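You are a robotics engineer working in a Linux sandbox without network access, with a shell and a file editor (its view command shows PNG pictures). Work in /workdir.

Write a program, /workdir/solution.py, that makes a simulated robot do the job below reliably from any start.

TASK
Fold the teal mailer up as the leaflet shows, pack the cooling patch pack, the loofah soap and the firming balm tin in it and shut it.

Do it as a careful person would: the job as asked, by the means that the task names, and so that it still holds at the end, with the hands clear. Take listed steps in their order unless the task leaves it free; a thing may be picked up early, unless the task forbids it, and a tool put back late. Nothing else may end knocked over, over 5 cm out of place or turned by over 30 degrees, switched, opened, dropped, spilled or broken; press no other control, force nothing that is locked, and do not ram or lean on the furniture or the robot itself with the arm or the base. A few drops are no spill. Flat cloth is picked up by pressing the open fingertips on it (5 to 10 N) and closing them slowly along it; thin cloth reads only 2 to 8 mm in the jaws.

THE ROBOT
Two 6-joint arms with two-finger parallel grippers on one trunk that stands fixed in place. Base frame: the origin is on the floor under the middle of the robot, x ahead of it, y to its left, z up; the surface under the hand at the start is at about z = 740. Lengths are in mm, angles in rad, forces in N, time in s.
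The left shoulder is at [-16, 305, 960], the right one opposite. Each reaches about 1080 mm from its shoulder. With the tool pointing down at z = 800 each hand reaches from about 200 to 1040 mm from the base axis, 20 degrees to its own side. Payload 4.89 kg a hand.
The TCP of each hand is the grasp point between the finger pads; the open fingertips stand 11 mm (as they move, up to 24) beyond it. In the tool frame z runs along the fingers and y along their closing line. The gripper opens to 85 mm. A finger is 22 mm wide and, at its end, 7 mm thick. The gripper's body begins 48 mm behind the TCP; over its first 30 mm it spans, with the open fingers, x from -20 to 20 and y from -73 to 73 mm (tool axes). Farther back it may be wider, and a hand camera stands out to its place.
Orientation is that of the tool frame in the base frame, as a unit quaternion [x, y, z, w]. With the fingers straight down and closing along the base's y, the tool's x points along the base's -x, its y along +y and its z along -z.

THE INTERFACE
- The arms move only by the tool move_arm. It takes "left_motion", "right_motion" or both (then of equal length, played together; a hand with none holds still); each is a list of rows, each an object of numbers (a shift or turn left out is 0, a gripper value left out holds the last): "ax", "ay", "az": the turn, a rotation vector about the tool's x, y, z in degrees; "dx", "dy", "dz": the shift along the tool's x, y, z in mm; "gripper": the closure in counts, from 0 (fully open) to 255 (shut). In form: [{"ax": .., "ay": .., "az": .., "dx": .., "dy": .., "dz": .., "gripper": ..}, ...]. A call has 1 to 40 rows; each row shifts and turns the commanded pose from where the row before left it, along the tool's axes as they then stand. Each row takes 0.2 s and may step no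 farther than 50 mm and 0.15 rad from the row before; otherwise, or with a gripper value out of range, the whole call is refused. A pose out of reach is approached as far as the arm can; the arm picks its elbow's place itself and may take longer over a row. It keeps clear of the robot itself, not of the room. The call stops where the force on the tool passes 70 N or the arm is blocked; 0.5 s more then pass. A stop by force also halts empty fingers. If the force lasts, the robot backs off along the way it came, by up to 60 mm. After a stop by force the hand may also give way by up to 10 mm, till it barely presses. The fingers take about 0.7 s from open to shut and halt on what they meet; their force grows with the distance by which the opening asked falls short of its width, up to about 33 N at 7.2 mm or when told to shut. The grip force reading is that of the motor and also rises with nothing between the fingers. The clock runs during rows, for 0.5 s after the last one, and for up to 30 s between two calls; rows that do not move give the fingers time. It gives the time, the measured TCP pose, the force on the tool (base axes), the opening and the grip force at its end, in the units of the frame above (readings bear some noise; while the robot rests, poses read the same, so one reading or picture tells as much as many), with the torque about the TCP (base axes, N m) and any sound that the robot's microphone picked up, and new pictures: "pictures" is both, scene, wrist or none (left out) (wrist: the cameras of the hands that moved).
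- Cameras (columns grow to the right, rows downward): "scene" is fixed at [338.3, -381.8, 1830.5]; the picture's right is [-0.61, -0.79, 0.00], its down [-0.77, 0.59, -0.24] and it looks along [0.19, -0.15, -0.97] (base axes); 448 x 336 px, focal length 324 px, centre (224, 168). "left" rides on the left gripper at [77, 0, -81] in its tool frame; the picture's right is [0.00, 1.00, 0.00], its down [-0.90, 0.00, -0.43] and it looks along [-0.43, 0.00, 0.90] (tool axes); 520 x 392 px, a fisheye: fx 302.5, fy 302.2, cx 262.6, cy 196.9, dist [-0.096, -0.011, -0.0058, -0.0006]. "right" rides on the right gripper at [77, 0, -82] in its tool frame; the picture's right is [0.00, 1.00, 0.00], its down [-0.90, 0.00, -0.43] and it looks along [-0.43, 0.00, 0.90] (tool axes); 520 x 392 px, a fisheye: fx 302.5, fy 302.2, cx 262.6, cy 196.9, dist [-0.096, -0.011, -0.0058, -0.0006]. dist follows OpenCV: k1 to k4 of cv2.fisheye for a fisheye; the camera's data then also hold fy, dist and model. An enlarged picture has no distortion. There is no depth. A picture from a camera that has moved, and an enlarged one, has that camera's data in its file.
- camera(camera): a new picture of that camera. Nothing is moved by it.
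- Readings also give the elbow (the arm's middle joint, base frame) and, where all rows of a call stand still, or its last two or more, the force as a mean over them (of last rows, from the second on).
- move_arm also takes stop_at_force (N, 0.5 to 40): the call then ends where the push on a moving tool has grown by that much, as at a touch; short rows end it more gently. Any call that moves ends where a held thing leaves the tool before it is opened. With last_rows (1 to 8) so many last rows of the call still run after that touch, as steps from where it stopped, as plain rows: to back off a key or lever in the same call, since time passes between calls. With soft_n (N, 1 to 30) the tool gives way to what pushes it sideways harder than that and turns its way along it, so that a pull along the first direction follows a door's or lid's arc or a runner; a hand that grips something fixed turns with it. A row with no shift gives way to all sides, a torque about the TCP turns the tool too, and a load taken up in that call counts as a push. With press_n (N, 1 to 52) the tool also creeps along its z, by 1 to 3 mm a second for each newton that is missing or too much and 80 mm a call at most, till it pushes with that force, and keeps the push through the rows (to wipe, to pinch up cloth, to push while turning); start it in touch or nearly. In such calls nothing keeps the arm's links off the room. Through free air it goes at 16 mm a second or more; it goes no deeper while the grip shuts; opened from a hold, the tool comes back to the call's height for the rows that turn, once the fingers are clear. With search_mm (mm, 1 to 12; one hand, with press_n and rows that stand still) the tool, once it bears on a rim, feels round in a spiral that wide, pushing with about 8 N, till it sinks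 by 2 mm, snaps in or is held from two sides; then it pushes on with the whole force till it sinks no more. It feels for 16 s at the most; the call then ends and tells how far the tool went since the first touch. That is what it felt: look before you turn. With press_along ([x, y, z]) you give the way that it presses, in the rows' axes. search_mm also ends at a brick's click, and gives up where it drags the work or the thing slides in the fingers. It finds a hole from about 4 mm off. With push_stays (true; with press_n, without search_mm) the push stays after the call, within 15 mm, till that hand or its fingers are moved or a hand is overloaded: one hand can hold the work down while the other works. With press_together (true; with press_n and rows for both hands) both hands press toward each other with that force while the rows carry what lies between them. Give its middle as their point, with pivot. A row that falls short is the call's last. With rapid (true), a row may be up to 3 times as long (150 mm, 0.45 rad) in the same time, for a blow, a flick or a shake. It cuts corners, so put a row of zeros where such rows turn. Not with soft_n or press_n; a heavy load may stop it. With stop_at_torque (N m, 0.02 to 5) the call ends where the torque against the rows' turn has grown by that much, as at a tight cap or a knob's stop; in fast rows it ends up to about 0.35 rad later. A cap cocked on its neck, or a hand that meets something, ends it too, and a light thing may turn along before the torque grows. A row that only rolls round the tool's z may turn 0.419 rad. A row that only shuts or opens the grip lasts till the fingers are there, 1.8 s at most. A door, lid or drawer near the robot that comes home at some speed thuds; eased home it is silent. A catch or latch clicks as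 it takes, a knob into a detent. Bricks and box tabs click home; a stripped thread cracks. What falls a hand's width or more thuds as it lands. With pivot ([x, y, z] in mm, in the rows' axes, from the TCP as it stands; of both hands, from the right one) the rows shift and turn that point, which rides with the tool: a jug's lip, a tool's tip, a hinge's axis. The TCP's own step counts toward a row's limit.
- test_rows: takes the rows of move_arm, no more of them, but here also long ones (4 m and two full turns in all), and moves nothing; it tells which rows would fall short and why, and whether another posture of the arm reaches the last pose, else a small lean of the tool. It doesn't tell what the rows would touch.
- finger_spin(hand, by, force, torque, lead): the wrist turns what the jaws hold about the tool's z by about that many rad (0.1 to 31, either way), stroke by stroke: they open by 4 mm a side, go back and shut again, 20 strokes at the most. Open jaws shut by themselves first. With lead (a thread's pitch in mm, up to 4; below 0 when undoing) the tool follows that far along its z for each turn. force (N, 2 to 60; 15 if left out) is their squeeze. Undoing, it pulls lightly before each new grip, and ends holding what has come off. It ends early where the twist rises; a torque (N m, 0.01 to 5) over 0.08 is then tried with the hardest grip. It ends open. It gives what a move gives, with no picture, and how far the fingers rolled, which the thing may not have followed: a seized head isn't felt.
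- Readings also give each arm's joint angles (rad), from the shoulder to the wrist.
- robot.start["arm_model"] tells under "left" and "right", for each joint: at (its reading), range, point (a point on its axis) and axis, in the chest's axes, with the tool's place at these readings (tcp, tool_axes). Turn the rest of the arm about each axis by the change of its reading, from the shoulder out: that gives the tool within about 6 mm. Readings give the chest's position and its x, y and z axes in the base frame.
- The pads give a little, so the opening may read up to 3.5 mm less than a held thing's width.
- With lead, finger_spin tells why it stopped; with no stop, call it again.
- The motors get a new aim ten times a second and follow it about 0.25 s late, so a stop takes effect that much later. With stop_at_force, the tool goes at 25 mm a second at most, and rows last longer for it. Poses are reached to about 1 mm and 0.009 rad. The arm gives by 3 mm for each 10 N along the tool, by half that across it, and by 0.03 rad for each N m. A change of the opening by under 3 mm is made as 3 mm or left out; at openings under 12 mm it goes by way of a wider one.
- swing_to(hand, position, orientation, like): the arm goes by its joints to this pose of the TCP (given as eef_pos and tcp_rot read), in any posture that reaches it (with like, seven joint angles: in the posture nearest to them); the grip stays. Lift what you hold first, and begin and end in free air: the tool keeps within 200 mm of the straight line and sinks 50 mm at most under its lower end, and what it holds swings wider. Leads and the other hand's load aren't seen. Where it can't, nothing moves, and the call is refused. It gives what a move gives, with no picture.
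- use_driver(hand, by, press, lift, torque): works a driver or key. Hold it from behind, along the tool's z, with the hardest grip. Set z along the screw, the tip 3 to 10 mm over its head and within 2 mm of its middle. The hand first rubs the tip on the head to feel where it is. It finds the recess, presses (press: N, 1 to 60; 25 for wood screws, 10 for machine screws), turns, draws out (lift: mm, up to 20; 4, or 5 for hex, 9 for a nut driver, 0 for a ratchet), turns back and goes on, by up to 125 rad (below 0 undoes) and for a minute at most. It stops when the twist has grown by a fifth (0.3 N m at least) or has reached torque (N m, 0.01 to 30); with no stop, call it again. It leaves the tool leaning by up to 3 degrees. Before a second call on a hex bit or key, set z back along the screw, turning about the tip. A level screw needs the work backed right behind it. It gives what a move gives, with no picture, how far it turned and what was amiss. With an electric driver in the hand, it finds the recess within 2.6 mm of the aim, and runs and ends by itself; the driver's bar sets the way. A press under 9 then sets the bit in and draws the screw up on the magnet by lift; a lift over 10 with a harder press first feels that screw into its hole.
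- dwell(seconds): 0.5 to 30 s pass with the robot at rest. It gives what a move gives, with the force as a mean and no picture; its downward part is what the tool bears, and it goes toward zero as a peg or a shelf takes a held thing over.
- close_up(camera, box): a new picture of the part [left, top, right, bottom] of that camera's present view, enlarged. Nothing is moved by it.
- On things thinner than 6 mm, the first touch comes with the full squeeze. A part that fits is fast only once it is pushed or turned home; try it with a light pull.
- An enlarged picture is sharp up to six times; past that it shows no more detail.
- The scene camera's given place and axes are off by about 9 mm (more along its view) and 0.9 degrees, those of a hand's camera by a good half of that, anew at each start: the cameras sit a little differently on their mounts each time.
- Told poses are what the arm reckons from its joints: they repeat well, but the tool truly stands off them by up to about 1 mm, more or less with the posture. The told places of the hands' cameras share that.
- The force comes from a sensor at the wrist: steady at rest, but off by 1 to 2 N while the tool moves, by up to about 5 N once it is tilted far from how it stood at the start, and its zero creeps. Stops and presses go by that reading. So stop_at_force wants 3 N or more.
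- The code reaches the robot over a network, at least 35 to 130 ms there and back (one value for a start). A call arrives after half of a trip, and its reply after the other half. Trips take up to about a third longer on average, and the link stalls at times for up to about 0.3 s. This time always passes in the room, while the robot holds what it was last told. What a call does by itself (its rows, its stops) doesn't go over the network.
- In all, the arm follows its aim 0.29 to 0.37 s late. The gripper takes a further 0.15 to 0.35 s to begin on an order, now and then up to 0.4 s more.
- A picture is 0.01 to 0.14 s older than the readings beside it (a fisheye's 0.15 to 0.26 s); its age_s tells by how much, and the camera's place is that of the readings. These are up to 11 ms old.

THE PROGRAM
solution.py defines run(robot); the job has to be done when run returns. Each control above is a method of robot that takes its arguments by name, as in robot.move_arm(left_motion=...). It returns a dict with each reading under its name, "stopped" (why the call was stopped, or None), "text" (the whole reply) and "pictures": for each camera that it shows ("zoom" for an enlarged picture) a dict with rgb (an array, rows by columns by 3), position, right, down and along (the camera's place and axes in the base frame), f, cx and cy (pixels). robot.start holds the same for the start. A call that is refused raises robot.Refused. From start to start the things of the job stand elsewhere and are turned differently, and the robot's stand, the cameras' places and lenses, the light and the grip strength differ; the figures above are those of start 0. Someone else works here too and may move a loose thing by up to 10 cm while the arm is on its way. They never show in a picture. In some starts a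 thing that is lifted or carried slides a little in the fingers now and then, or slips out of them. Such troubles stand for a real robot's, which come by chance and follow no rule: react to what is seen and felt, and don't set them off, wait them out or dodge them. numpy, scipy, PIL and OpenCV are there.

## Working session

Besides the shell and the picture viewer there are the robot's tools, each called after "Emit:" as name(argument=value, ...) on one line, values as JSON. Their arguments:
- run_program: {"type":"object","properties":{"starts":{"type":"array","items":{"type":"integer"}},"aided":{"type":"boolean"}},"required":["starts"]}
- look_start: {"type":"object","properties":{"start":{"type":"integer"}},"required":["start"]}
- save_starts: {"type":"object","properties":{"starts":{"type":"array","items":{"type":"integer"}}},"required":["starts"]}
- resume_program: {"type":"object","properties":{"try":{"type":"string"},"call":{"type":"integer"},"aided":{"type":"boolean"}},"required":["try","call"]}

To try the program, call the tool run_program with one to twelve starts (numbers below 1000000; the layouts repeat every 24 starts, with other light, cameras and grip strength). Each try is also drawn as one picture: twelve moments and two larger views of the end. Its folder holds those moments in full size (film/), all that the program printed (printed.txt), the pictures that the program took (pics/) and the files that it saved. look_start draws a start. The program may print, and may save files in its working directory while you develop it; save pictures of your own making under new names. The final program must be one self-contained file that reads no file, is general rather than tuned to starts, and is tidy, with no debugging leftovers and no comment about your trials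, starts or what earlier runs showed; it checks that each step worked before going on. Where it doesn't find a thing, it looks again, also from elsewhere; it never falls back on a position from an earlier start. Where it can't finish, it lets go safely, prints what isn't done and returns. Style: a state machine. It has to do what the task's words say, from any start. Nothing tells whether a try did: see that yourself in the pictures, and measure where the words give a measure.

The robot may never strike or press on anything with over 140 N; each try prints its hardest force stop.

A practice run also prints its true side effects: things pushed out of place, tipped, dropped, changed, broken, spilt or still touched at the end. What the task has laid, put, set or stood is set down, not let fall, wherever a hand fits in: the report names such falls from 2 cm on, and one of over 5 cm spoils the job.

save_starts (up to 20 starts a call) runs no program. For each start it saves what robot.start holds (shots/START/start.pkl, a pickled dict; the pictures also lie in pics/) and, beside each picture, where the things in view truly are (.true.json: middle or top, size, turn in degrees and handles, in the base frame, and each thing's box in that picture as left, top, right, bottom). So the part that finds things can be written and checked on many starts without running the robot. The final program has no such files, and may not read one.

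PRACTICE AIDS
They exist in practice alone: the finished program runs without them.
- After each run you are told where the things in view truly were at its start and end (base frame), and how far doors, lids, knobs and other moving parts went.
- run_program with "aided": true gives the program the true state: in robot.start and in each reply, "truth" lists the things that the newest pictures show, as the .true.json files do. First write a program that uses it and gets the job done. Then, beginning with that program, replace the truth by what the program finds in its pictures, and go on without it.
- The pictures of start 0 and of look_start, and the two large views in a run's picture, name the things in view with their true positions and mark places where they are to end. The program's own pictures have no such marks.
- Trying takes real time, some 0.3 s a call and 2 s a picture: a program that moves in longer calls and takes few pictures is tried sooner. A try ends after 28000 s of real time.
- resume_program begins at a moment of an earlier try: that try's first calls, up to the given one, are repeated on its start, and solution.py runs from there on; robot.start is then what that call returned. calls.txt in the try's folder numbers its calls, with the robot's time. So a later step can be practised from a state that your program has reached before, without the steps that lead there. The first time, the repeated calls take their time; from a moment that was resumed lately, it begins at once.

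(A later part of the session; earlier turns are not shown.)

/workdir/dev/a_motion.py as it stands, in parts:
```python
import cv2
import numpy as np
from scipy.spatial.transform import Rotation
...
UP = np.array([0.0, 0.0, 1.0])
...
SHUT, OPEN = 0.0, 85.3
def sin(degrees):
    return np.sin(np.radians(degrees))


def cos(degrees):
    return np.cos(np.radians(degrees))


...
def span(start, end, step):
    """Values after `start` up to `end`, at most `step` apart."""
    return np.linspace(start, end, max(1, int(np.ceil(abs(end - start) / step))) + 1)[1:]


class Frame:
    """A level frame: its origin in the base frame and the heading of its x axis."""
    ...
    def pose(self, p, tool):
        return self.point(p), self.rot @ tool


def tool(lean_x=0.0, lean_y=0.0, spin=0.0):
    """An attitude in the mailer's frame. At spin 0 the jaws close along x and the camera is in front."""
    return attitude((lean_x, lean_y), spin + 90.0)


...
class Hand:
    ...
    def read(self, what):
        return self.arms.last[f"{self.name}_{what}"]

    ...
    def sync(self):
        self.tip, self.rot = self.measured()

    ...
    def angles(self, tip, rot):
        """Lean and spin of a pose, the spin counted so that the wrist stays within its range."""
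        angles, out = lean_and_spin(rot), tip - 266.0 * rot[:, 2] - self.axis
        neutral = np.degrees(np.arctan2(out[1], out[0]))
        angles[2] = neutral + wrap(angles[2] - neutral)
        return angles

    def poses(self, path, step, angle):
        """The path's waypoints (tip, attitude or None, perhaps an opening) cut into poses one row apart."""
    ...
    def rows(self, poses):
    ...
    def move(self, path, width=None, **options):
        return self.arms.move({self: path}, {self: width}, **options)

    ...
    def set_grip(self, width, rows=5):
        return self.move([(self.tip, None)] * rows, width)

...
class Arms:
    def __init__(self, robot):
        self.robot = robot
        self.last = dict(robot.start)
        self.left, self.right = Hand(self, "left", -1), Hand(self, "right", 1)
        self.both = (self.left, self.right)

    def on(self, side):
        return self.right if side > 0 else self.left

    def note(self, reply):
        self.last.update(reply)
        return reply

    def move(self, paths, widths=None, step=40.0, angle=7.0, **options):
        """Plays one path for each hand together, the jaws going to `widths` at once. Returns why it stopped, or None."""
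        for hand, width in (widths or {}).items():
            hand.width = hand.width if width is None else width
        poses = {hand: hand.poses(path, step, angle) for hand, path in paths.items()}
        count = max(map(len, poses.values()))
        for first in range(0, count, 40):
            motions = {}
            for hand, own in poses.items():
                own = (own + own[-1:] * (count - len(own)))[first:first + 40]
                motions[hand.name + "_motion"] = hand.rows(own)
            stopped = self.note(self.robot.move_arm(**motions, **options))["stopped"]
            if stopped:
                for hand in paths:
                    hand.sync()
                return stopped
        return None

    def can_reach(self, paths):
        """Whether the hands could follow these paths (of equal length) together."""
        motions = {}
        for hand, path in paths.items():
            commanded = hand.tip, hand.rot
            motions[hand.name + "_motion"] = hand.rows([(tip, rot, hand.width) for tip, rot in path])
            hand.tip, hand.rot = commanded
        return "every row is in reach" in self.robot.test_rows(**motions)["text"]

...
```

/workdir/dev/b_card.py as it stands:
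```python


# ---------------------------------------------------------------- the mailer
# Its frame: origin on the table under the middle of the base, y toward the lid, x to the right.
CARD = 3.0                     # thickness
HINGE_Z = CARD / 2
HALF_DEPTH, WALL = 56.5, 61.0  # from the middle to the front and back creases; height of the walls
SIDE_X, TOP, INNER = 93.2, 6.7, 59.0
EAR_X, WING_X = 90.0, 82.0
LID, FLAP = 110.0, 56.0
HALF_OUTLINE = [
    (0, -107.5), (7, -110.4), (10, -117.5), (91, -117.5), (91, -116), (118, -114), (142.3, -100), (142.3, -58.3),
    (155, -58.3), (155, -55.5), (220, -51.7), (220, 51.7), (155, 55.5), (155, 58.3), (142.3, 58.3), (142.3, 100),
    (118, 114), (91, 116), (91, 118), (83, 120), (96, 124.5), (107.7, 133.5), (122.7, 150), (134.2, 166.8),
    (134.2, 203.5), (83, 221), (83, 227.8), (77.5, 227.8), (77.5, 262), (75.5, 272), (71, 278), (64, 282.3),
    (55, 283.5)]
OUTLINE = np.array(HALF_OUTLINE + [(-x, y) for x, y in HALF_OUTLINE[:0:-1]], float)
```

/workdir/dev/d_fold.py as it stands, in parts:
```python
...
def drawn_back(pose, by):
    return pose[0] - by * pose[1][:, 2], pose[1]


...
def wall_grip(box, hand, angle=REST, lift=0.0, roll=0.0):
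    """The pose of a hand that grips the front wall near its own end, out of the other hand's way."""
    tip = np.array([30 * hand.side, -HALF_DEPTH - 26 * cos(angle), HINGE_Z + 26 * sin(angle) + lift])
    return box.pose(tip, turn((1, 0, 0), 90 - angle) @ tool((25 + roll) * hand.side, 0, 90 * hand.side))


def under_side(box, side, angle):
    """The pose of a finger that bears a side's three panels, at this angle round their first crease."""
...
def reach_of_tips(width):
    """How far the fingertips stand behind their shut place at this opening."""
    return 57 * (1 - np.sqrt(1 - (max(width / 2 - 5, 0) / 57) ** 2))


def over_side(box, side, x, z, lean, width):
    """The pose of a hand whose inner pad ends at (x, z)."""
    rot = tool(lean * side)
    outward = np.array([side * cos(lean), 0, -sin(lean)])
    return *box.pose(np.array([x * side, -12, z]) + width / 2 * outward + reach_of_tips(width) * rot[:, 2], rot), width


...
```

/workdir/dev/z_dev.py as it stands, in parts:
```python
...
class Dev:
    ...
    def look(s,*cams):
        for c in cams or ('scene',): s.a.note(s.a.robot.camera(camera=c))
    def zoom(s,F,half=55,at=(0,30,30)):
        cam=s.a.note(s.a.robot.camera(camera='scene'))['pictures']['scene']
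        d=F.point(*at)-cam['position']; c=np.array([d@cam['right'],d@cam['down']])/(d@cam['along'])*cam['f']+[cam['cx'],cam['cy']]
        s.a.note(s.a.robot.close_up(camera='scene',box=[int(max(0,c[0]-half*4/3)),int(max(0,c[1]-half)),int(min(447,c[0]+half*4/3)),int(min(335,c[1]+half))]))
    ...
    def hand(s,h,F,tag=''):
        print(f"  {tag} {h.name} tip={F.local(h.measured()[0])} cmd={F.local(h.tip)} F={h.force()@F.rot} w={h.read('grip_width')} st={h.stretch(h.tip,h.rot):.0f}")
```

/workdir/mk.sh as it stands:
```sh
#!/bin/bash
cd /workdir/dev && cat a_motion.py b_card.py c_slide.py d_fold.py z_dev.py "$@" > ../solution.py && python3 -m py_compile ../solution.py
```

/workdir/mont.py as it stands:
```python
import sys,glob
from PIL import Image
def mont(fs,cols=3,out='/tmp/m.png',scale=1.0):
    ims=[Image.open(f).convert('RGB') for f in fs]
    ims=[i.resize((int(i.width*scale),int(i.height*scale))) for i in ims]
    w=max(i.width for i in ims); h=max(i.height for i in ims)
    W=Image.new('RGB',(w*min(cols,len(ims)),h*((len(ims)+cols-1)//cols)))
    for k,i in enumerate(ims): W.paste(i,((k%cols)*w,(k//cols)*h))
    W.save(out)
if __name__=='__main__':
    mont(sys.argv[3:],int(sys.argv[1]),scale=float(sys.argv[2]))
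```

Emit:
resume_program(try="037_start9", call=176, aided=true)

```text
start 9: the program ran to its end; ended at 400 s after 18 calls; force stops 0; side effects: kit box lid is still touched; kit box right inner is still touched; kit box right side is still touched; picture: runs/038_start9/film.png
truly, at the start (base frame, mm): teal mailer middle [734.0, 91.0, 741.0], turned -19.0 degrees; cooling patch pack middle [563.0, 356.0, 749.0], turned 53.0 degrees; teal mailer inside top [735.0, 94.0, 743.0], turned -19.0 degrees; loofah soap middle [419.0, 309.0, 750.0], turned -97.0 degrees; firming balm tin middle [1046.0, -174.0, 749.0], turned 58.0 degrees; wiring chart middle [768.0, 598.0, 873.0], turned 135.0 degrees; teal mailer front wall middle [705.0, 9.0, 741.0], turned to 0.0 degrees (shut 90.0, open 0.0); teal mailer left front ear middle [597.0, 48.0, 741.0], turned to -0.0 degrees (shut 90.0, open 0.0); teal mailer left lid wing middle [693.0, 289.0, 741.0], turned to 0.0 degrees (shut 90.0, open 0.0); teal mailer right front ear middle [814.0, -28.0, 741.0], turned to -0.0 degrees (shut 90.0, open 0.0); teal mailer tuck flap middle [818.0, 331.0, 741.0], turned to -0.0 degrees (shut 90.0, open 0.0); teal mailer left outer wall middle [617.0, 132.0, 741.0], turned to -0.0 degrees (shut 90.0, open 0.0); teal mailer left wall top middle [585.0, 143.0, 741.0], turned to 0.0 degrees (shut 90.0, open 0.0); teal mailer left back ear middle [654.0, 210.0, 741.0], turned to 0.0 degrees (shut 90.0, open 0.0); teal mailer lid middle [791.0, 253.0, 741.0], turned to -0.0 degrees (shut 90.0, open 0.0); teal mailer right outer wall middle [851.0, 50.0, 741.0], turned to -0.0 degrees (shut 90.0, open 0.0)
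truly, at the end (base frame, mm): teal mailer middle [641.0, 139.0, 742.0], turned -60.0 degrees; cooling patch pack middle [440.0, 559.0, 749.0], turned 53.0 degrees; teal mailer inside top [645.0, 141.0, 744.0], turned -60.0 degrees; loofah soap middle [340.0, 479.0, 750.0], turned -97.0 degrees; firming balm tin middle [1046.0, -174.0, 749.0], turned 58.0 degrees; teal mailer right inner wall middle [679.0, 72.0, 780.0], turned to 105.3 degrees (shut 90.0, open 0.0); teal mailer right outer wall middle [687.0, 58.0, 774.0], turned to 89.3 degrees (shut 90.0, open 0.0); teal mailer right front ear middle [654.0, 43.0, 776.0], turned to 89.4 degrees (shut 90.0, open 0.0); teal mailer right wall top middle [686.0, 60.0, 806.0], turned to 53.8 degrees (shut 90.0, open 0.0); teal mailer right back ear middle [713.0, 76.0, 772.0], turned to 89.5 degrees (shut 90.0, open 0.0); teal mailer back wall middle [690.0, 167.0, 773.0], turned to 90.6 degrees (shut 90.0, open 0.0); teal mailer lid middle [684.0, 165.0, 858.0], turned to 5.8 degrees (shut 90.0, open 0.0); teal mailer right lid wing middle [736.0, 74.0, 859.0], turned to -1.5 degrees (shut 90.0, open 0.0); teal mailer front wall middle [588.0, 109.0, 772.0], turned to 80.7 degrees (shut 90.0, open 0.0); teal mailer tuck flap middle [676.0, 161.0, 939.0], turned to -0.0 degrees (shut 90.0, open 0.0); teal mailer left back ear middle [621.0, 239.0, 770.0], turned to 75.1 degrees (shut 90.0, open 0.0)
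truly, parts that move: teal mailer front wall turns from 90 (shut) to 0 (open) degrees: 0 at the start, 0 to 87 on the way, 80.7 at the end; teal mailer left front ear turns from 90 (shut) to 0 (open) degrees: -0 at the start, -0 to 78.5 on the way, 78.5 at the end; teal mailer left lid wing turns from 90 (shut) to 0 (open) degrees: 0 at the start, 0 to 0.1 on the way, 0.1 at the end; teal mailer right front ear turns from 90 (shut) to 0 (open) degrees: -0 at the start, -0 to 90.1 on the way, 89.4 at the end; teal mailer tuck flap turns from 90 (shut) to 0 (open) degrees: -0 at the start, -0 to 1.2 on the way, -0 at the end; teal mailer left outer wall turns from 90 (shut) to 0 (open) degrees: -0 at the start, -0 to 0.8 on the way, 0.8 at the end; teal mailer left wall top turns from 90 (shut) to 0 (open) degrees: 0 at the start, 0 to 0 on the way, 0 at the end; teal mailer left back ear turns from 90 (shut) to 0 (open) degrees: 0 at the start, 0 to 75.2 on the way, 75.1 at the end
free t=386 BW=81 FW=87 LBE=75 LFE=78 LOW=1 L=1 RBE=90 RFE=90 RIW=120 ROW=90 RWT=59 [653.0, 152.0, 741.0] -70.0 0
   right tip=[ 90.3 -11.5  29.6] cmd=[ 90.8 -11.9  23.8] F=[ 2.9 -3.3 10.9] w=9.3 st=674
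   left tip=[-70.7 -64.  115.2] cmd=[-71.3 -62.9 117.7] F=[-0.3 -0.1  0.5] w=34.8 st=376
behind t=390 BW=81 FW=87 LBE=75 LFE=78 LOW=1 L=4 RBE=90 RFE=90 RIW=120 ROW=90 RWT=60 TF=1 [654.0, 152.0, 742.0] -70.0 0
   right tip=[ 89.9 -11.2  29.7] cmd=[ 90.8 -11.9  23.8] F=[ 0.6 -2.9 10.3] w=9.3 st=674
   left tip=[ 55.6 104.   46. ] cmd=[ 55. 105.  50.] F=[-1.1  1.3  1.4] w=0.0 st=618
74 t=392 BW=82 FW=87 LBE=75 LFE=78 LOW=1 L=20 RBE=90 RFE=90 RIW=119 ROW=90 RWT=60 [644.0, 152.0, 744.0] -66.0 1
   right tip=[ 88.9 -13.3  29.6] cmd=[ 90.8 -11.9  23.8] F=[  1.4 -10.5  12.7] w=9.9 st=674
   left tip=[52.9 75.4 48. ] cmd=[55. 74. 50.] F=[-5.1 13.6  2.7] w=0.0 st=590
66 t=393 BW=83 FW=87 LBE=75 LFE=78 LOW=1 L=18 RBE=90 RFE=90 RIW=119 ROW=90 RWT=60 [639.0, 150.0, 744.0] -63.0 2
   right tip=[ 89.  -14.4  29.4] cmd=[ 90.8 -11.9  23.8] F=[  3.2 -14.7  13. ] w=11.3 st=674
   left tip=[52.  67.8 49.3] cmd=[55. 66. 50.] F=[-8.2 16.6  4.5] w=0.0 st=583
lower t=395 BW=85 FW=87 LBE=75 LFE=78 LOW=1 L=15 RBE=90 RFE=90 RIW=119 ROW=90 RWT=61 [639.0, 150.0, 744.0] -63.0 2
   right tip=[ 89.4 -14.3  29.3] cmd=[ 90.8 -11.9  17.8] F=[  4.3 -20.3  25.8] w=11.3 st=673
   left tip=[52.2 66.7 49.4] cmd=[55. 66. 50.] F=[-8.1 13.7  4.8] w=0.0 st=583
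lower t=396 BW=91 FW=87 LBE=75 LFE=78 LOW=1 L=6 RBE=90 RFE=90 RIW=113 ROW=90 RWT=67 [640.0, 150.0, 743.0] -63.0 1
   right tip=[ 89.  -13.8  28.4] cmd=[ 90.8 -11.9  11.8] F=[  3.7 -19.4  34.3] w=11.3 st=673
   left tip=[53.3 65.4 48.2] cmd=[55. 66. 50.] F=[-6.3  7.9  3.9] w=0.0 st=583
lower t=398 BW=91 FW=87 LBE=75 LFE=78 LOW=1 L=6 RBE=90 RFE=90 RIW=112 RLW=-2 ROW=90 RWT=68 [641.0, 150.0, 743.0] -63.0 1
   right tip=[ 89.1 -11.5  24.4] cmd=[ 90.8 -11.9   5.8] F=[  3.4 -18.1  37.7] w=11.3 st=672
   left tip=[53.4 65.7 48.1] cmd=[55. 66. 50.] F=[-5.7  9.4  3.3] w=0.0 st=583
open t=400 BW=91 FW=81 LBE=75 LFE=78 LOW=1 L=6 RBE=90 RFE=89 RIW=105 RLW=-2 ROW=89 RWT=54 [641.0, 139.0, 742.0] -60.0 0
   right tip=[ 90.  -11.9   5.3] cmd=[ 90.8 -11.9   5.8] F=[ 0.1 -0.8 -0.5] w=35.1 st=672
   left tip=[55.9 64.6 45.7] cmd=[55. 66. 50.] F=[0.3 0.1 0.7] w=0.0 st=583
```

```bash
cd /workdir
cat > dev/u3.py <<'E'
def over(box,side,x,z,width,ly=-25,y=-18):
    rot=tool(0,ly,0)
    return *box.pose(np.array([(x+width/2)*side,y-(z-30)*0.2,z])+reach_of_tips(width)*rot[:,2],rot),width
def run(robot):
    arms=Arms(robot); D=Dev(arms); F=Frame([653,152,740],-70); H,W=arms.both; s=1; H.width=W.width=0
    def rep(tag):
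        D.look('right'); D.angles(tag); D.hand(W,F); D.hand(H,F)
    W.move([over(F,s,56,84,0),over(F,s,50,82,66),over(F,s,46,56,66),over(F,s,46,42,56),over(F,s,48,34,48),over(F,s,66,32,30)],step=4); rep('30')
    H.set_grip(35); H.move([drawn_back((H.tip,H.rot),100)]); rep('free')
    r=tool(-30,0,0)
    H.move([F.pose((-120,0,265),r),F.pose((0,125,265),r),F.pose((0,125,205),r)],SHUT); rep('behind')
    H.move([F.pose((0,45,205),r)],step=8); rep('pushed')
    H.move([F.pose((0,100,215),r),F.pose((0,100,265),r),F.pose((0,10,265),r)]); rep('left')
    W.move([over(F,s,84,32,12)],step=3); rep('12')
    r=tool(-45,-5,0)
    H.move([F.pose((40,10,150),r),F.pose((86,22,85),r)]); rep('above')
    for z in (70,65,60,55):
        H.move([F.pose((86,22,z),r)],step=2); rep(z)
    H.move([F.pose((50,10,130),r)]); rep('off')
    W.set_grip(35); rep('open')
E
./mk.sh u3.py
```

```text
(no output)
```

Emit:
resume_program(try="033_start9", call=166, aided=true)

```text
start 9: the program ran to its end; ended at 402 s after 27 calls; force stops 0; side effects: kit box right inner is still touched; picture: runs/039_start9/film.png
truly, at the start (base frame, mm): teal mailer middle [734.0, 91.0, 741.0], turned -19.0 degrees; cooling patch pack middle [563.0, 356.0, 749.0], turned 53.0 degrees; teal mailer inside top [735.0, 94.0, 743.0], turned -19.0 degrees; loofah soap middle [419.0, 309.0, 750.0], turned -97.0 degrees; firming balm tin middle [1046.0, -174.0, 749.0], turned 58.0 degrees; wiring chart middle [768.0, 598.0, 873.0], turned 135.0 degrees; teal mailer front wall middle [705.0, 9.0, 741.0], turned to 0.0 degrees (shut 90.0, open 0.0); teal mailer left front ear middle [597.0, 48.0, 741.0], turned to -0.0 degrees (shut 90.0, open 0.0); teal mailer left lid wing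 middle [693.0, 289.0, 741.0], turned to 0.0 degrees (shut 90.0, open 0.0); teal mailer right front ear middle [814.0, -28.0, 741.0], turned to -0.0 degrees (shut 90.0, open 0.0); teal mailer tuck flap middle [818.0, 331.0, 741.0], turned to -0.0 degrees (shut 90.0, open 0.0); teal mailer left outer wall middle [617.0, 132.0, 741.0], turned to -0.0 degrees (shut 90.0, open 0.0); teal mailer left wall top middle [585.0, 143.0, 741.0], turned to 0.0 degrees (shut 90.0, open 0.0); teal mailer left back ear middle [654.0, 210.0, 741.0], turned to 0.0 degrees (shut 90.0, open 0.0); teal mailer lid middle [791.0, 253.0, 741.0], turned to -0.0 degrees (shut 90.0, open 0.0); teal mailer right outer wall middle [851.0, 50.0, 741.0], turned to -0.0 degrees (shut 90.0, open 0.0)
truly, at the end (base frame, mm): teal mailer middle [653.0, 145.0, 741.0], turned -69.0 degrees; cooling patch pack middle [440.0, 559.0, 749.0], turned 53.0 degrees; teal mailer inside top [657.0, 146.0, 743.0], turned -69.0 degrees; loofah soap middle [340.0, 479.0, 750.0], turned -97.0 degrees; firming balm tin middle [1046.0, -174.0, 749.0], turned 58.0 degrees; teal mailer right front ear middle [652.0, 48.0, 774.0], turned to 89.1 degrees (shut 90.0, open 0.0); teal mailer right inner wall middle [680.0, 76.0, 782.0], turned to 97.2 degrees (shut 90.0, open 0.0); teal mailer right wall top middle [686.0, 58.0, 805.0], turned to 51.9 degrees (shut 90.0, open 0.0); teal mailer right outer wall middle [687.0, 57.0, 772.0], turned to 88.1 degrees (shut 90.0, open 0.0); teal mailer right back ear middle [719.0, 73.0, 774.0], turned to 89.1 degrees (shut 90.0, open 0.0); teal mailer lid middle [719.0, 170.0, 857.0], turned to 0.9 degrees (shut 90.0, open 0.0); teal mailer tuck flap middle [727.0, 173.0,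 938.0], turned to 1.3 degrees (shut 90.0, open 0.0); teal mailer front wall middle [596.0, 123.0, 771.0], turned to 81.3 degrees (shut 90.0, open 0.0); teal mailer right lid wing middle [757.0, 73.0, 857.0], turned to -1.5 degrees (shut 90.0, open 0.0); teal mailer back wall middle [710.0, 166.0, 772.0], turned to 82.6 degrees (shut 90.0, open 0.0); teal mailer left lid wing middle [682.0, 268.0, 857.0], turned to 0.1 degrees (shut 90.0, open 0.0)
truly, parts that move: teal mailer front wall turns from 90 (shut) to 0 (open) degrees: 0 at the start, 0 to 87 on the way, 81.3 at the end; teal mailer left front ear turns from 90 (shut) to 0 (open) degrees: -0 at the start, -0 to 78.5 on the way, 78.5 at the end; teal mailer left lid wing turns from 90 (shut) to 0 (open) degrees: 0 at the start, 0 to 0.1 on the way, 0.1 at the end; teal mailer right front ear turns from 90 (shut) to 0 (open) degrees: -0 at the start, -0 to 90.1 on the way, 89.1 at the end; teal mailer tuck flap turns from 90 (shut) to 0 (open) degrees: -0 at the start, -0 to 1.3 on the way, 1.3 at the end; teal mailer left outer wall turns from 90 (shut) to 0 (open) degrees: -0 at the start, -0 to 0.8 on the way, 0.5 at the end; teal mailer left wall top turns from 90 (shut) to 0 (open) degrees: 0 at the start, 0 to 0 on the way, 0 at the end; teal mailer left back ear turns from 90 (shut) to 0 (open) degrees: 0 at the start, 0 to 75.2 on the way, 75.2 at the end
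42.0] -70.0 0
   right tip=[ 80.5 -17.4  31.5] cmd=[ 80.8 -17.6  31.6] F=[ 0.7 -0.5 -1.2] w=29.9 st=566
   left tip=[ -1.7  10.5 264.5] cmd=[  0.  10. 265.] F=[-0.3  0.6  0.5] w=0.0 st=527
12 t=387 BW=86 FW=81 LBE=75 LFE=78 L=1 RBE=90 RFE=90 RIW=113 RLW=-2 ROW=90 RWT=59 TF=1 [652.0, 150.0, 741.0] -69.0 0
   right tip=[ 89.6 -18.   32. ] cmd=[ 90.  -18.4  32. ] F=[ 0.6 -1.  -0.9] w=13.9 st=562
   left tip=[ -1.7  10.3 264.4] cmd=[  0.  10. 265.] F=[-0.5  0.5  0.3] w=0.0 st=527
above t=390 BW=84 FW=81 LBE=75 LFE=78 L=1 RBE=90 RFE=90 RIW=115 RLW=-2 ROW=90 RWT=59 TF=1 [652.0, 150.0, 742.0] -70.0 0
   right tip=[ 89.7 -18.1  31.9] cmd=[ 90.  -18.4  32. ] F=[ 0.5 -0.5 -1.1] w=12.8 st=562
   left tip=[84.2 21.9 85.9] cmd=[86. 22. 85.] F=[-0.2  0.5  0.6] w=0.0 st=481
70 t=393 BW=84 FW=81 LBE=75 LFE=78 L=1 RBE=90 RFE=90 RIW=115 RLW=-2 ROW=90 RWT=59 TF=1 [652.0, 150.0, 742.0] -70.0 0
   right tip=[ 89.7 -18.2  31.9] cmd=[ 90.  -18.4  32. ] F=[ 0.2 -0.7 -1. ] w=12.8 st=562
   left tip=[84.1 21.9 71.1] cmd=[86. 22. 70.] F=[-0.2  0.1  1. ] w=0.0 st=481
65 t=394 BW=84 FW=81 LBE=75 LFE=78 L=1 RBE=90 RFE=90 RIW=115 RLW=-2 ROW=90 RWT=59 TF=1 [652.0, 150.0, 742.0] -70.0 0
   right tip=[ 89.7 -18.2  31.9] cmd=[ 90.  -18.4  32. ] F=[ 0.5 -1.2 -1.1] w=12.8 st=562
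   left tip=[84.3 21.9 65.9] cmd=[86. 22. 65.] F=[-0.7  0.2  0.7] w=0.0 st=481
60 t=397 BW=83 FW=81 LBE=75 LFE=78 L=1 RBE=90 RFE=90 RIW=115 RLW=-2 ROW=90 RWT=59 TF=1 [653.0, 150.0, 742.0] -70.0 0
   right tip=[ 90.  -18.2  31.9] cmd=[ 90.  -18.4  32. ] F=[ 1.9 -1.1 -1.1] w=12.8 st=562
   left tip=[84.7 22.6 60.7] cmd=[86. 22. 60.] F=[-1.9  0.6  0.7] w=0.0 st=481
55 t=398 BW=83 FW=81 LBE=75 LFE=78 L=1 RBE=90 RFE=90 RIW=115 RLW=-2 ROW=90 RWT=59 TF=1 [654.0, 150.0, 741.0] -71.0 0
   right tip=[ 90.  -18.2  31.9] cmd=[ 90.  -18.4  32. ] F=[ 2.1 -1.2 -1.1] w=13.3 st=562
   left tip=[84.4 22.7 55.9] cmd=[86. 22. 55.] F=[-2.   0.4  2.5] w=0.0 st=481
off t=400 BW=83 FW=81 LBE=75 LFE=78 L=1 RBE=90 RFE=90 RIW=115 RLW=-2 ROW=90 RWT=59 TF=1 [653.0, 151.0, 742.0] -70.0 0
   right tip=[ 89.6 -18.   31.9] cmd=[ 90.  -18.4  32. ] F=[ 0.2 -0.9 -1.1] w=12.8 st=562
   left tip=[ 48.8  10.9 130.1] cmd=[ 50.  10. 130.] F=[-0.1  0.7  0.3] w=0.0 st=451
open t=402 BW=83 FW=81 LBE=75 LFE=78 L=1 RBE=89 RFE=89 RIW=97 RLW=-2 ROW=88 RWT=52 TF=1 [653.0, 145.0, 741.0] -69.0 0
   right tip=[ 89.5 -18.1  32.1] cmd=[ 90.  -18.4  32. ] F=[-0.2 -1.  -0.4] w=35.7 st=562
   left tip=[ 48.9  10.8 130.3] cmd=[ 50.  10. 130.] F=[-0.1  0.3  1. ] w=0.0 st=451
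```

```bash
cd /workdir; head -20 runs/039_start9/printed.txt; python3 mont.py 4 0.8 runs/039_start9/pics/*_right.png
```

```text
   STOP stopped in row 32 (right hand): the held thing left the tool; the commanded pose is now the measured one
30 t=371 BW=78 FW=87 LBE=75 LFE=78 LOW=1 L=1 RBE=89 RFE=89 RIW=96 ROW=89 RWT=54 [653.0, 152.0, 741.0] -70.0 0
   right tip=[ 80.8 -17.6  31.6] cmd=[ 80.8 -17.6  31.6] F=[-0.9 -1.2 -0.1] w=31.6 st=566
   left tip=[-29.3 -58.5  27.5] cmd=[-28.7 -58.4  27.6] F=[0.4 0.3 3.1] w=2.9 st=389
free t=375 BW=78 FW=81 LBE=75 LFE=78 L=1 RBE=89 RFE=89 RIW=97 ROW=89 RWT=54 [653.0, 152.0, 742.0] -70.0 0
   right tip=[ 80.3 -17.7  32.1] cmd=[ 80.8 -17.6  31.6] F=[ 0.8 -0.8 -0.4] w=29.9 st=566
   left tip=[-71.9 -63.6 117.7] cmd=[-71.2 -63.4 118. ] F=[ 0.1 -0.7  0.8] w=34.8 st=376
behind t=380 BW=78 FW=80 LBE=75 LFE=78 L=1 RBE=89 RFE=89 RIW=97 ROW=89 RWT=54 TF=1 [653.0, 152.0, 742.0] -70.0 0
   right tip=[ 80.8 -17.7  32. ] cmd=[ 80.8 -17.6  31.6] F=[ 0.8 -1.1 -0.9] w=29.9 st=566
   left tip=[ -0.8 125.2 204.7] cmd=[  0. 125. 205.] F=[ 0.2 -0.1  1.7] w=0.0 st=595
pushed t=383 BW=91 FW=80 LBE=75 LFE=78 L=6 RBE=89 RFE=89 RIW=96 RLW=-2 ROW=88 RWT=55 TF=1 [652.0, 153.0, 743.0] -70.0 2
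   right tip=[ 80.6 -17.8  32.2] cmd=[ 80.8 -17.6  31.6] F=[ 0.9 -1.2 -0.8] w=29.9 st=566
   left tip=[ -1.3  45.8 204.8] cmd=[ -0.  45. 205.] F=[-0.5  0.6  1.5] w=0.0 st=528
left t=385 BW=86 FW=80 LBE=75 LFE=78 L=1 RBE=89 RFE=89 RIW=95 RLW=-2 ROW=88 RWT=56 TF=1 [652.0, 152.0, 742.0] -70.0 0
   right tip=[ 80.5 -17.4  31.5] cmd=[ 80.8 -17.6  31.6] F=[ 0.7 -0.5 -1.2] w=29.9 st=566
   left tip=[ -1.7  10.5 264.5] cmd=[  0.  10. 265.] F=[-0.3  0.6  0.5] w=0.0 st=527
12 t=387 BW=86 FW=81 LBE=75 LFE=78 L=1 RBE=90 RFE=90 RIW=113 RLW=-2 ROW=90 RWT=59 TF=1 [652.0, 150.0, 741.0] -69.0 0
   right tip=[ 89.6 -18.   32. ] cmd=[ 90.  -18.4  32. ] F=[ 0.6 -1.  -0.9] w=13.9 st=562
   left tip=[ -1.7  10.3 264.4] cmd=[  0.  10. 265.] F=[-0.5  0.5  0.3] w=0.0 st=527
above t=390 BW=84 FW=81 LBE=75 LFE=78 L=1 RBE=90 RFE=90 RIW=115 RLW=-2 ROW=90 RWT=59 TF=1 [652.0, 150.0, 742.0] -70.0 0
```

View /tmp/m.png

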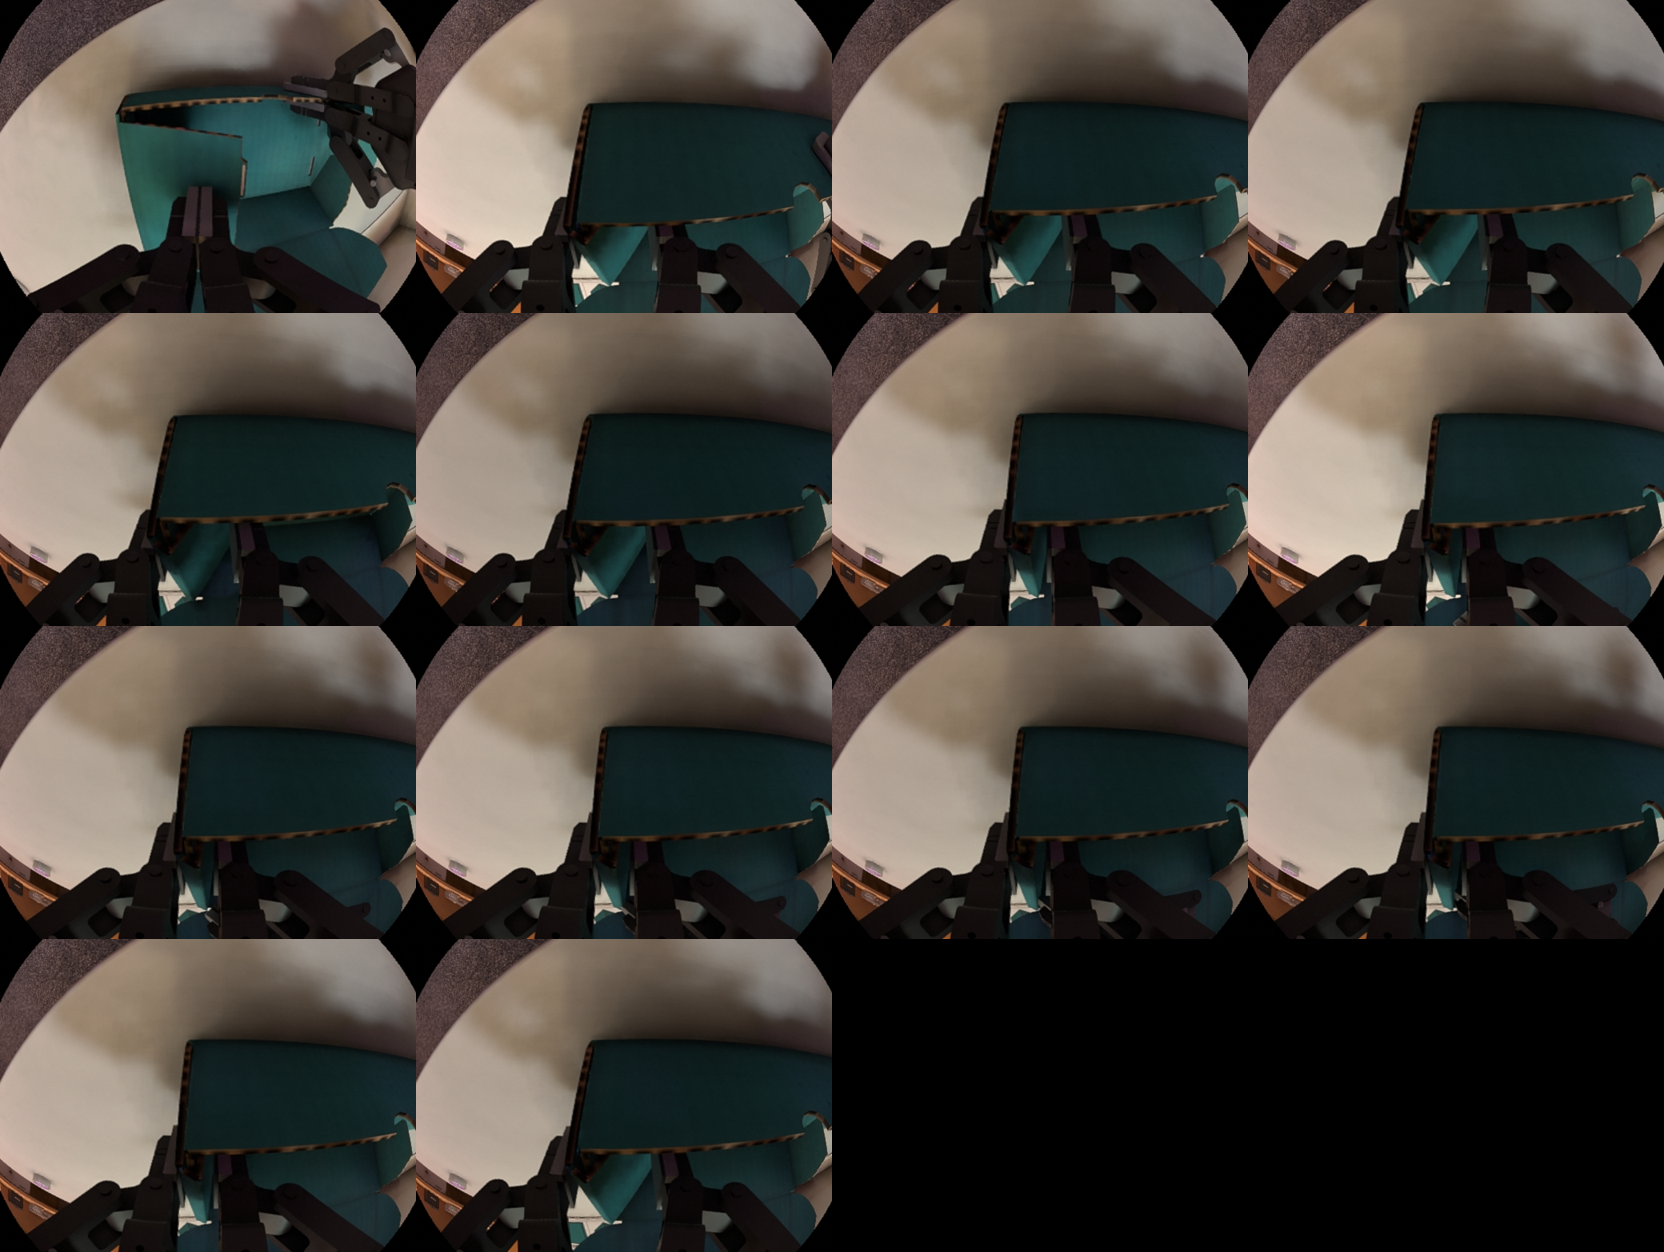

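```bash
cd /workdir
tail -30 runs/039_start9/calls.txt | cut -c1-60 | tr '\n' ';'
cat > dev/u4.py <<'E'
def run(robot):
    arms=Arms(robot); D=Dev(arms); F=Frame([652.5,150,740],-70); H,W=arms.both; s=1; H.width=0; W.width=12
    def rep(tag):
        D.look('right'); D.angles(tag); D.hand(H,F)
    r=tool(-33,-5,0)
    H.move([F.pose((50,10,150),r),F.pose((91,22,85),r)]);
    for z in (68,63,58,54):
        H.move([F.pose((91,22,z),r)],step=2); rep(z)
    W.set_grip(SHUT); rep('pinch'); D.hand(W,F); W.set_grip(14)
    H.move([F.pose((70,10,110),r)]); rep('off')
    W.set_grip(35); rep('open')
E
./mk.sh u4.py
```

```text
164 361.2 s camera;165 362.9 s move_arm;166 363.0 s camera;167 371.3 s move_arm;168 371.4 s camera;169 373.5 s move_arm;170 375.0 s move_arm;171 375.1 s camera;172 379.8 s move_arm;173 380.0 s camera;174 382.9 s move_arm;175 383.0 s camera;176 385.1 s move_arm;177 385.3 s camera;178 387.4 s move_arm;179 387.6 s camera;180 390.5 s move_arm;181 390.6 s camera;182 392.9 s move_arm;183 393.1 s camera;184 394.4 s move_arm;185 394.5 s camera;186 396.7 s move_arm;187 396.8 s camera;188 398.1 s move_arm;189 398.3 s camera;190 399.6 s move_arm;191 399.8 s camera;192 402.1 s move_arm;193 402.2 s camera;
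```

Emit:
resume_program(try="039_start9", call=179, aided=true)

```text
start 9: the program ran to its end; ended at 408 s after 16 calls; force stops 0; side effects: none; picture: runs/040_start9/film.png
truly, at the start (base frame, mm): teal mailer middle [734.0, 91.0, 741.0], turned -19.0 degrees; cooling patch pack middle [563.0, 356.0, 749.0], turned 53.0 degrees; teal mailer inside top [735.0, 94.0, 743.0], turned -19.0 degrees; loofah soap middle [419.0, 309.0, 750.0], turned -97.0 degrees; firming balm tin middle [1046.0, -174.0, 749.0], turned 58.0 degrees; wiring chart middle [768.0, 598.0, 873.0], turned 135.0 degrees; teal mailer front wall middle [705.0, 9.0, 741.0], turned to 0.0 degrees (shut 90.0, open 0.0); teal mailer left front ear middle [597.0, 48.0, 741.0], turned to -0.0 degrees (shut 90.0, open 0.0); teal mailer left lid wing middle [693.0, 289.0, 741.0], turned to 0.0 degrees (shut 90.0, open 0.0); teal mailer right front ear middle [814.0, -28.0, 741.0], turned to -0.0 degrees (shut 90.0, open 0.0); teal mailer tuck flap middle [818.0, 331.0, 741.0], turned to -0.0 degrees (shut 90.0, open 0.0); teal mailer left outer wall middle [617.0, 132.0, 741.0], turned to -0.0 degrees (shut 90.0, open 0.0); teal mailer left wall top middle [585.0, 143.0, 741.0], turned to 0.0 degrees (shut 90.0, open 0.0); teal mailer left back ear middle [654.0, 210.0, 741.0], turned to 0.0 degrees (shut 90.0, open 0.0); teal mailer lid middle [791.0, 253.0, 741.0], turned to -0.0 degrees (shut 90.0, open 0.0); teal mailer right outer wall middle [851.0, 50.0, 741.0], turned to -0.0 degrees (shut 90.0, open 0.0)
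truly, at the end (base frame, mm): teal mailer middle [652.0, 151.0, 741.0], turned -70.0 degrees; teal mailer inside top [656.0, 152.0, 743.0], turned -70.0 degrees; loofah soap middle [340.0, 479.0, 750.0], turned -97.0 degrees; firming balm tin middle [1046.0, -174.0, 749.0], turned 58.0 degrees; teal mailer right front ear middle [651.0, 55.0, 772.0], turned to 89.5 degrees (shut 90.0, open 0.0); teal mailer right wall top middle [682.0, 66.0, 803.0], turned to 87.8 degrees (shut 90.0, open 0.0); teal mailer right outer wall middle [683.0, 63.0, 772.0], turned to 89.5 degrees (shut 90.0, open 0.0); teal mailer right inner wall middle [681.0, 69.0, 773.0], turned to 91.6 degrees (shut 90.0, open 0.0); teal mailer right back ear middle [713.0, 77.0, 772.0], turned to 89.5 degrees (shut 90.0, open 0.0); teal mailer right lid wing middle [747.0, 74.0, 858.0], turned to -1.5 degrees (shut 90.0, open 0.0); teal mailer lid middle [711.0, 172.0, 857.0], turned to -1.0 degrees (shut 90.0, open 0.0); teal mailer front wall middle [597.0, 131.0, 772.0], turned to 87.4 degrees (shut 90.0, open 0.0); teal mailer tuck flap middle [716.0, 173.0, 939.0], turned to 1.3 degrees (shut 90.0, open 0.0); teal mailer back wall middle [706.0, 170.0, 772.0], turned to 87.2 degrees (shut 90.0, open 0.0); teal mailer left lid wing middle [676.0, 270.0, 858.0], turned to 0.1 degrees (shut 90.0, open 0.0); teal mailer left back ear middle [651.0, 253.0, 772.0], turned to 75.2 degrees (shut 90.0, open 0.0)
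truly, parts that move: teal mailer front wall turns from 90 (shut) to 0 (open) degrees: 0 at the start, 0 to 87.4 on the way, 87.4 at the end; teal mailer left front ear turns from 90 (shut) to 0 (open) degrees: -0 at the start, -0 to 78.5 on the way, 78.5 at the end; teal mailer left lid wing turns from 90 (shut) to 0 (open) degrees: 0 at the start, 0 to 0.1 on the way, 0.1 at the end; teal mailer right front ear turns from 90 (shut) to 0 (open) degrees: -0 at the start, -0 to 90.1 on the way, 89.5 at the end; teal mailer tuck flap turns from 90 (shut) to 0 (open) degrees: -0 at the start, -0 to 1.3 on the way, 1.3 at the end; teal mailer left outer wall turns from 90 (shut) to 0 (open) degrees: -0 at the start, -0 to 0.8 on the way, 0.5 at the end; teal mailer left wall top turns from 90 (shut) to 0 (open) degrees: 0 at the start, 0 to 0 on the way, 0 at the end; teal mailer left back ear turns from 90 (shut) to 0 (open) degrees: 0 at the start, 0 to 75.2 on the way, 75.2 at the end
68 t=393 BW=85 FW=81 LBE=75 LFE=78 L=1 RBE=90 RFE=90 RIW=115 RLW=-2 ROW=90 RWT=59 TF=1 [651.0, 150.0, 741.0] -69.0 0
   left tip=[90.6 20.8 69.5] cmd=[91. 22. 68.] F=[-0.1  0.5  1.8] w=0.0 st=508
63 t=394 BW=85 FW=81 LBE=75 LFE=78 L=1 RBE=90 RFE=90 RIW=114 RLW=-2 ROW=90 RWT=60 TF=1 [651.0, 150.0, 742.0] -69.0 0
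   left tip=[91.  20.9 69. ] cmd=[91. 22. 63.] F=[-2.7 -1.3 11.6] w=0.0 st=508
58 t=396 BW=85 FW=82 LBE=75 LFE=78 L=1 RBE=90 RFE=90 RIW=108 RLW=-2 ROW=90 RWT=66 TF=1 [651.0, 150.0, 742.0] -70.0 0
   left tip=[90.8 20.8 68. ] cmd=[91. 22. 58.] F=[-4.5 -3.  18.9] w=0.0 st=508
54 t=397 BW=85 FW=82 LBE=75 LFE=78 L=1 RBE=89 RFE=90 RIW=103 RLW=-2 ROW=90 RWT=71 TF=1 [652.0, 150.0, 742.0] -70.0 0
   left tip=[90.9 20.9 67.3] cmd=[91. 22. 54.] F=[-5.4 -3.7 25.9] w=0.0 st=508
pinch t=400 BW=85 FW=82 LBE=75 LFE=78 L=1 RBE=90 RFE=90 RIW=110 RLW=-2 ROW=90 RWT=71 TF=1 [652.0, 150.0, 742.0] -70.0 0
   left tip=[90.  21.1 67.2] cmd=[91. 22. 54.] F=[-7.3 -3.8 26.2] w=0.0 st=508
   right tip=[ 89.9 -17.   31.9] cmd=[ 88.1 -16.6  31.9] F=[ 5.7  1.  -1. ] w=9.3 st=562
   TXT heard: click, click
off t=406 BW=87 FW=87 LBE=75 LFE=78 L=-1 RBE=90 RFE=90 RIW=92 RLW=-2 ROW=90 RWT=88 TF=1 [652.0, 151.0, 741.0] -70.0 0
   left tip=[ 71.1   8.7 110.8] cmd=[ 70.  10. 110.] F=[-0.9  0.3  0.8] w=0.0 st=489
open t=408 BW=87 FW=87 LBE=75 LFE=78 L=-1 RBE=90 RFE=90 RIW=92 RLW=-2 ROW=90 RWT=88 TF=1 [652.0, 151.0, 741.0] -70.0 0
   left tip=[ 71.1   8.7 110.8] cmd=[ 70.  10. 110.] F=[-1.   0.1  0.3] w=0.0 st=489
```

```bash
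cd /workdir
python3 - <<'E'
s=open('dev/a_motion.py').read()
old=s[s.index('        poses = {hand: hand.poses'):s.index('    def can_reach')]
new='''        poses = {hand: hand.poses(path, step, angle) for hand, path in paths.items()}
        count, first = max(map(len, poses.values())), 0
        while first < count:
            motions = {}
            for hand, own in poses.items():
                own = (own + own[-1:] * (count - len(own)))[first:first + 40]
                motions[hand.name + "_motion"] = hand.rows(own)
            stopped = self.note(self.robot.move_arm(**motions, **options))["stopped"]
            if not stopped:
                first += 40
                continue
            for hand in paths:
                hand.sync()
            if carrying or "left the tool" not in stopped:
                return stopped
            first += int(re.search(r"row (\\d+)", stopped).group(1))
        return None

'''
s=s.replace(old,new).replace("step=40.0, angle=7.0, **options):","step=40.0, angle=7.0, carrying=False, **options):").replace("import cv2\n","import re\n\nimport cv2\n")
s=s.replace('''        self.last.update(reply)
''','''        self.last.update(reply)
        self.clicks += reply["text"].count("click")
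''').replace('''        self.last = dict(robot.start)
''','''        self.last, self.clicks = dict(robot.start), 0
''')
open('dev/a_motion.py','w').write(s)
E
cat > dev/u5.py <<'E'
def astride(box,side,x,z,width):
    rot=tool(0,-25,0)
    return *box.pose(np.array([(x+width/2)*side,-18-(z-30)*0.2,z])+reach_of_tips(width)*rot[:,2],rot),width
def side(arms,D,F,W,wall):
    s=W.side; H=arms.on(-s)
    start=under_side(F,s,8); out=(start[0]+F.rot@np.array([45*s,0,0]),start[1])
    arms.move({H:[drawn_back(wall_grip(F,H,wall),90)],W:[(out[0]+UP*70,out[1]),out]},{H:45,W:SHUT})
    H.move([wall_grip(F,H,wall)],step=25); H.set_grip(SHUT)
    H.move([wall_grip(F,H,wall,lift=25,roll=7)],step=10)
    W.move([start],step=15)
    H.move([wall_grip(F,H,88,10),wall_grip(F,H,88,-4)],step=12); D.look(W.name); D.angles('lowered'); D.hand(H,F)
    W.move([under_side(F,s,a) for a in span(8,100,7)]+[over_side(F,s,SIDE_X-50*sin(b)+9*cos(b),62.5+50*cos(b)+4*sin(b),30-b/4,0) for b in span(15,55,10)],step=15)
    W.move([astride(F,s,*p) for p in ((56,84,0),(50,82,66))],step=4); D.look(W.name); D.angles('open')
    W.move([astride(F,s,*p) for p in ((46,56,66),(46,42,56),(48,34,48),(66,32,30))],step=5); D.look(W.name); D.angles('30')
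    arms.clicks=0
    W.move([astride(F,s,84,32,12)],step=3); D.look(W.name); D.angles('12'); D.hand(W,F)
    W.set_grip(SHUT); D.look(W.name); D.angles('shut'); D.hand(W,F); W.set_grip(12)
    H.set_grip(35); H.move([drawn_back((H.tip,H.rot),100)])
    if not arms.clicks:
        r=tool(-33*s,-5,0)
        H.move([F.pose((50*s,10,150),r),F.pose((91*s,22,85),r)],SHUT)
        for z in (63,57,51):
            H.move([F.pose((91*s,22,z),r)],step=2); W.set_grip(SHUT); W.set_grip(12); D.look(W.name); D.angles(z); D.hand(H,F)
            if arms.clicks: break
        H.move([F.pose((70*s,10,110),r),F.pose((-100*s,-20,160),r)])
    W.set_grip(30); W.move([drawn_back((W.tip,W.rot),110)]); D.look(W.name); D.angles('done')
def run(robot):
    arms=Arms(robot); D=Dev(arms); F=Frame([652,151,740],-70); L,R=arms.both; print(list(robot.start))
    L.move([F.pose((-150,-20,170),tool(-30,0,0))],SHUT); R.move([drawn_back((R.tip,R.rot),110)])
    side(arms,D,F,L,87); D.zoom(F)
E
./mk.sh u5.py; tail -2 runs/040_start9/calls.txt
```

```text
194 407.9 s move_arm
195 408.0 s camera
```

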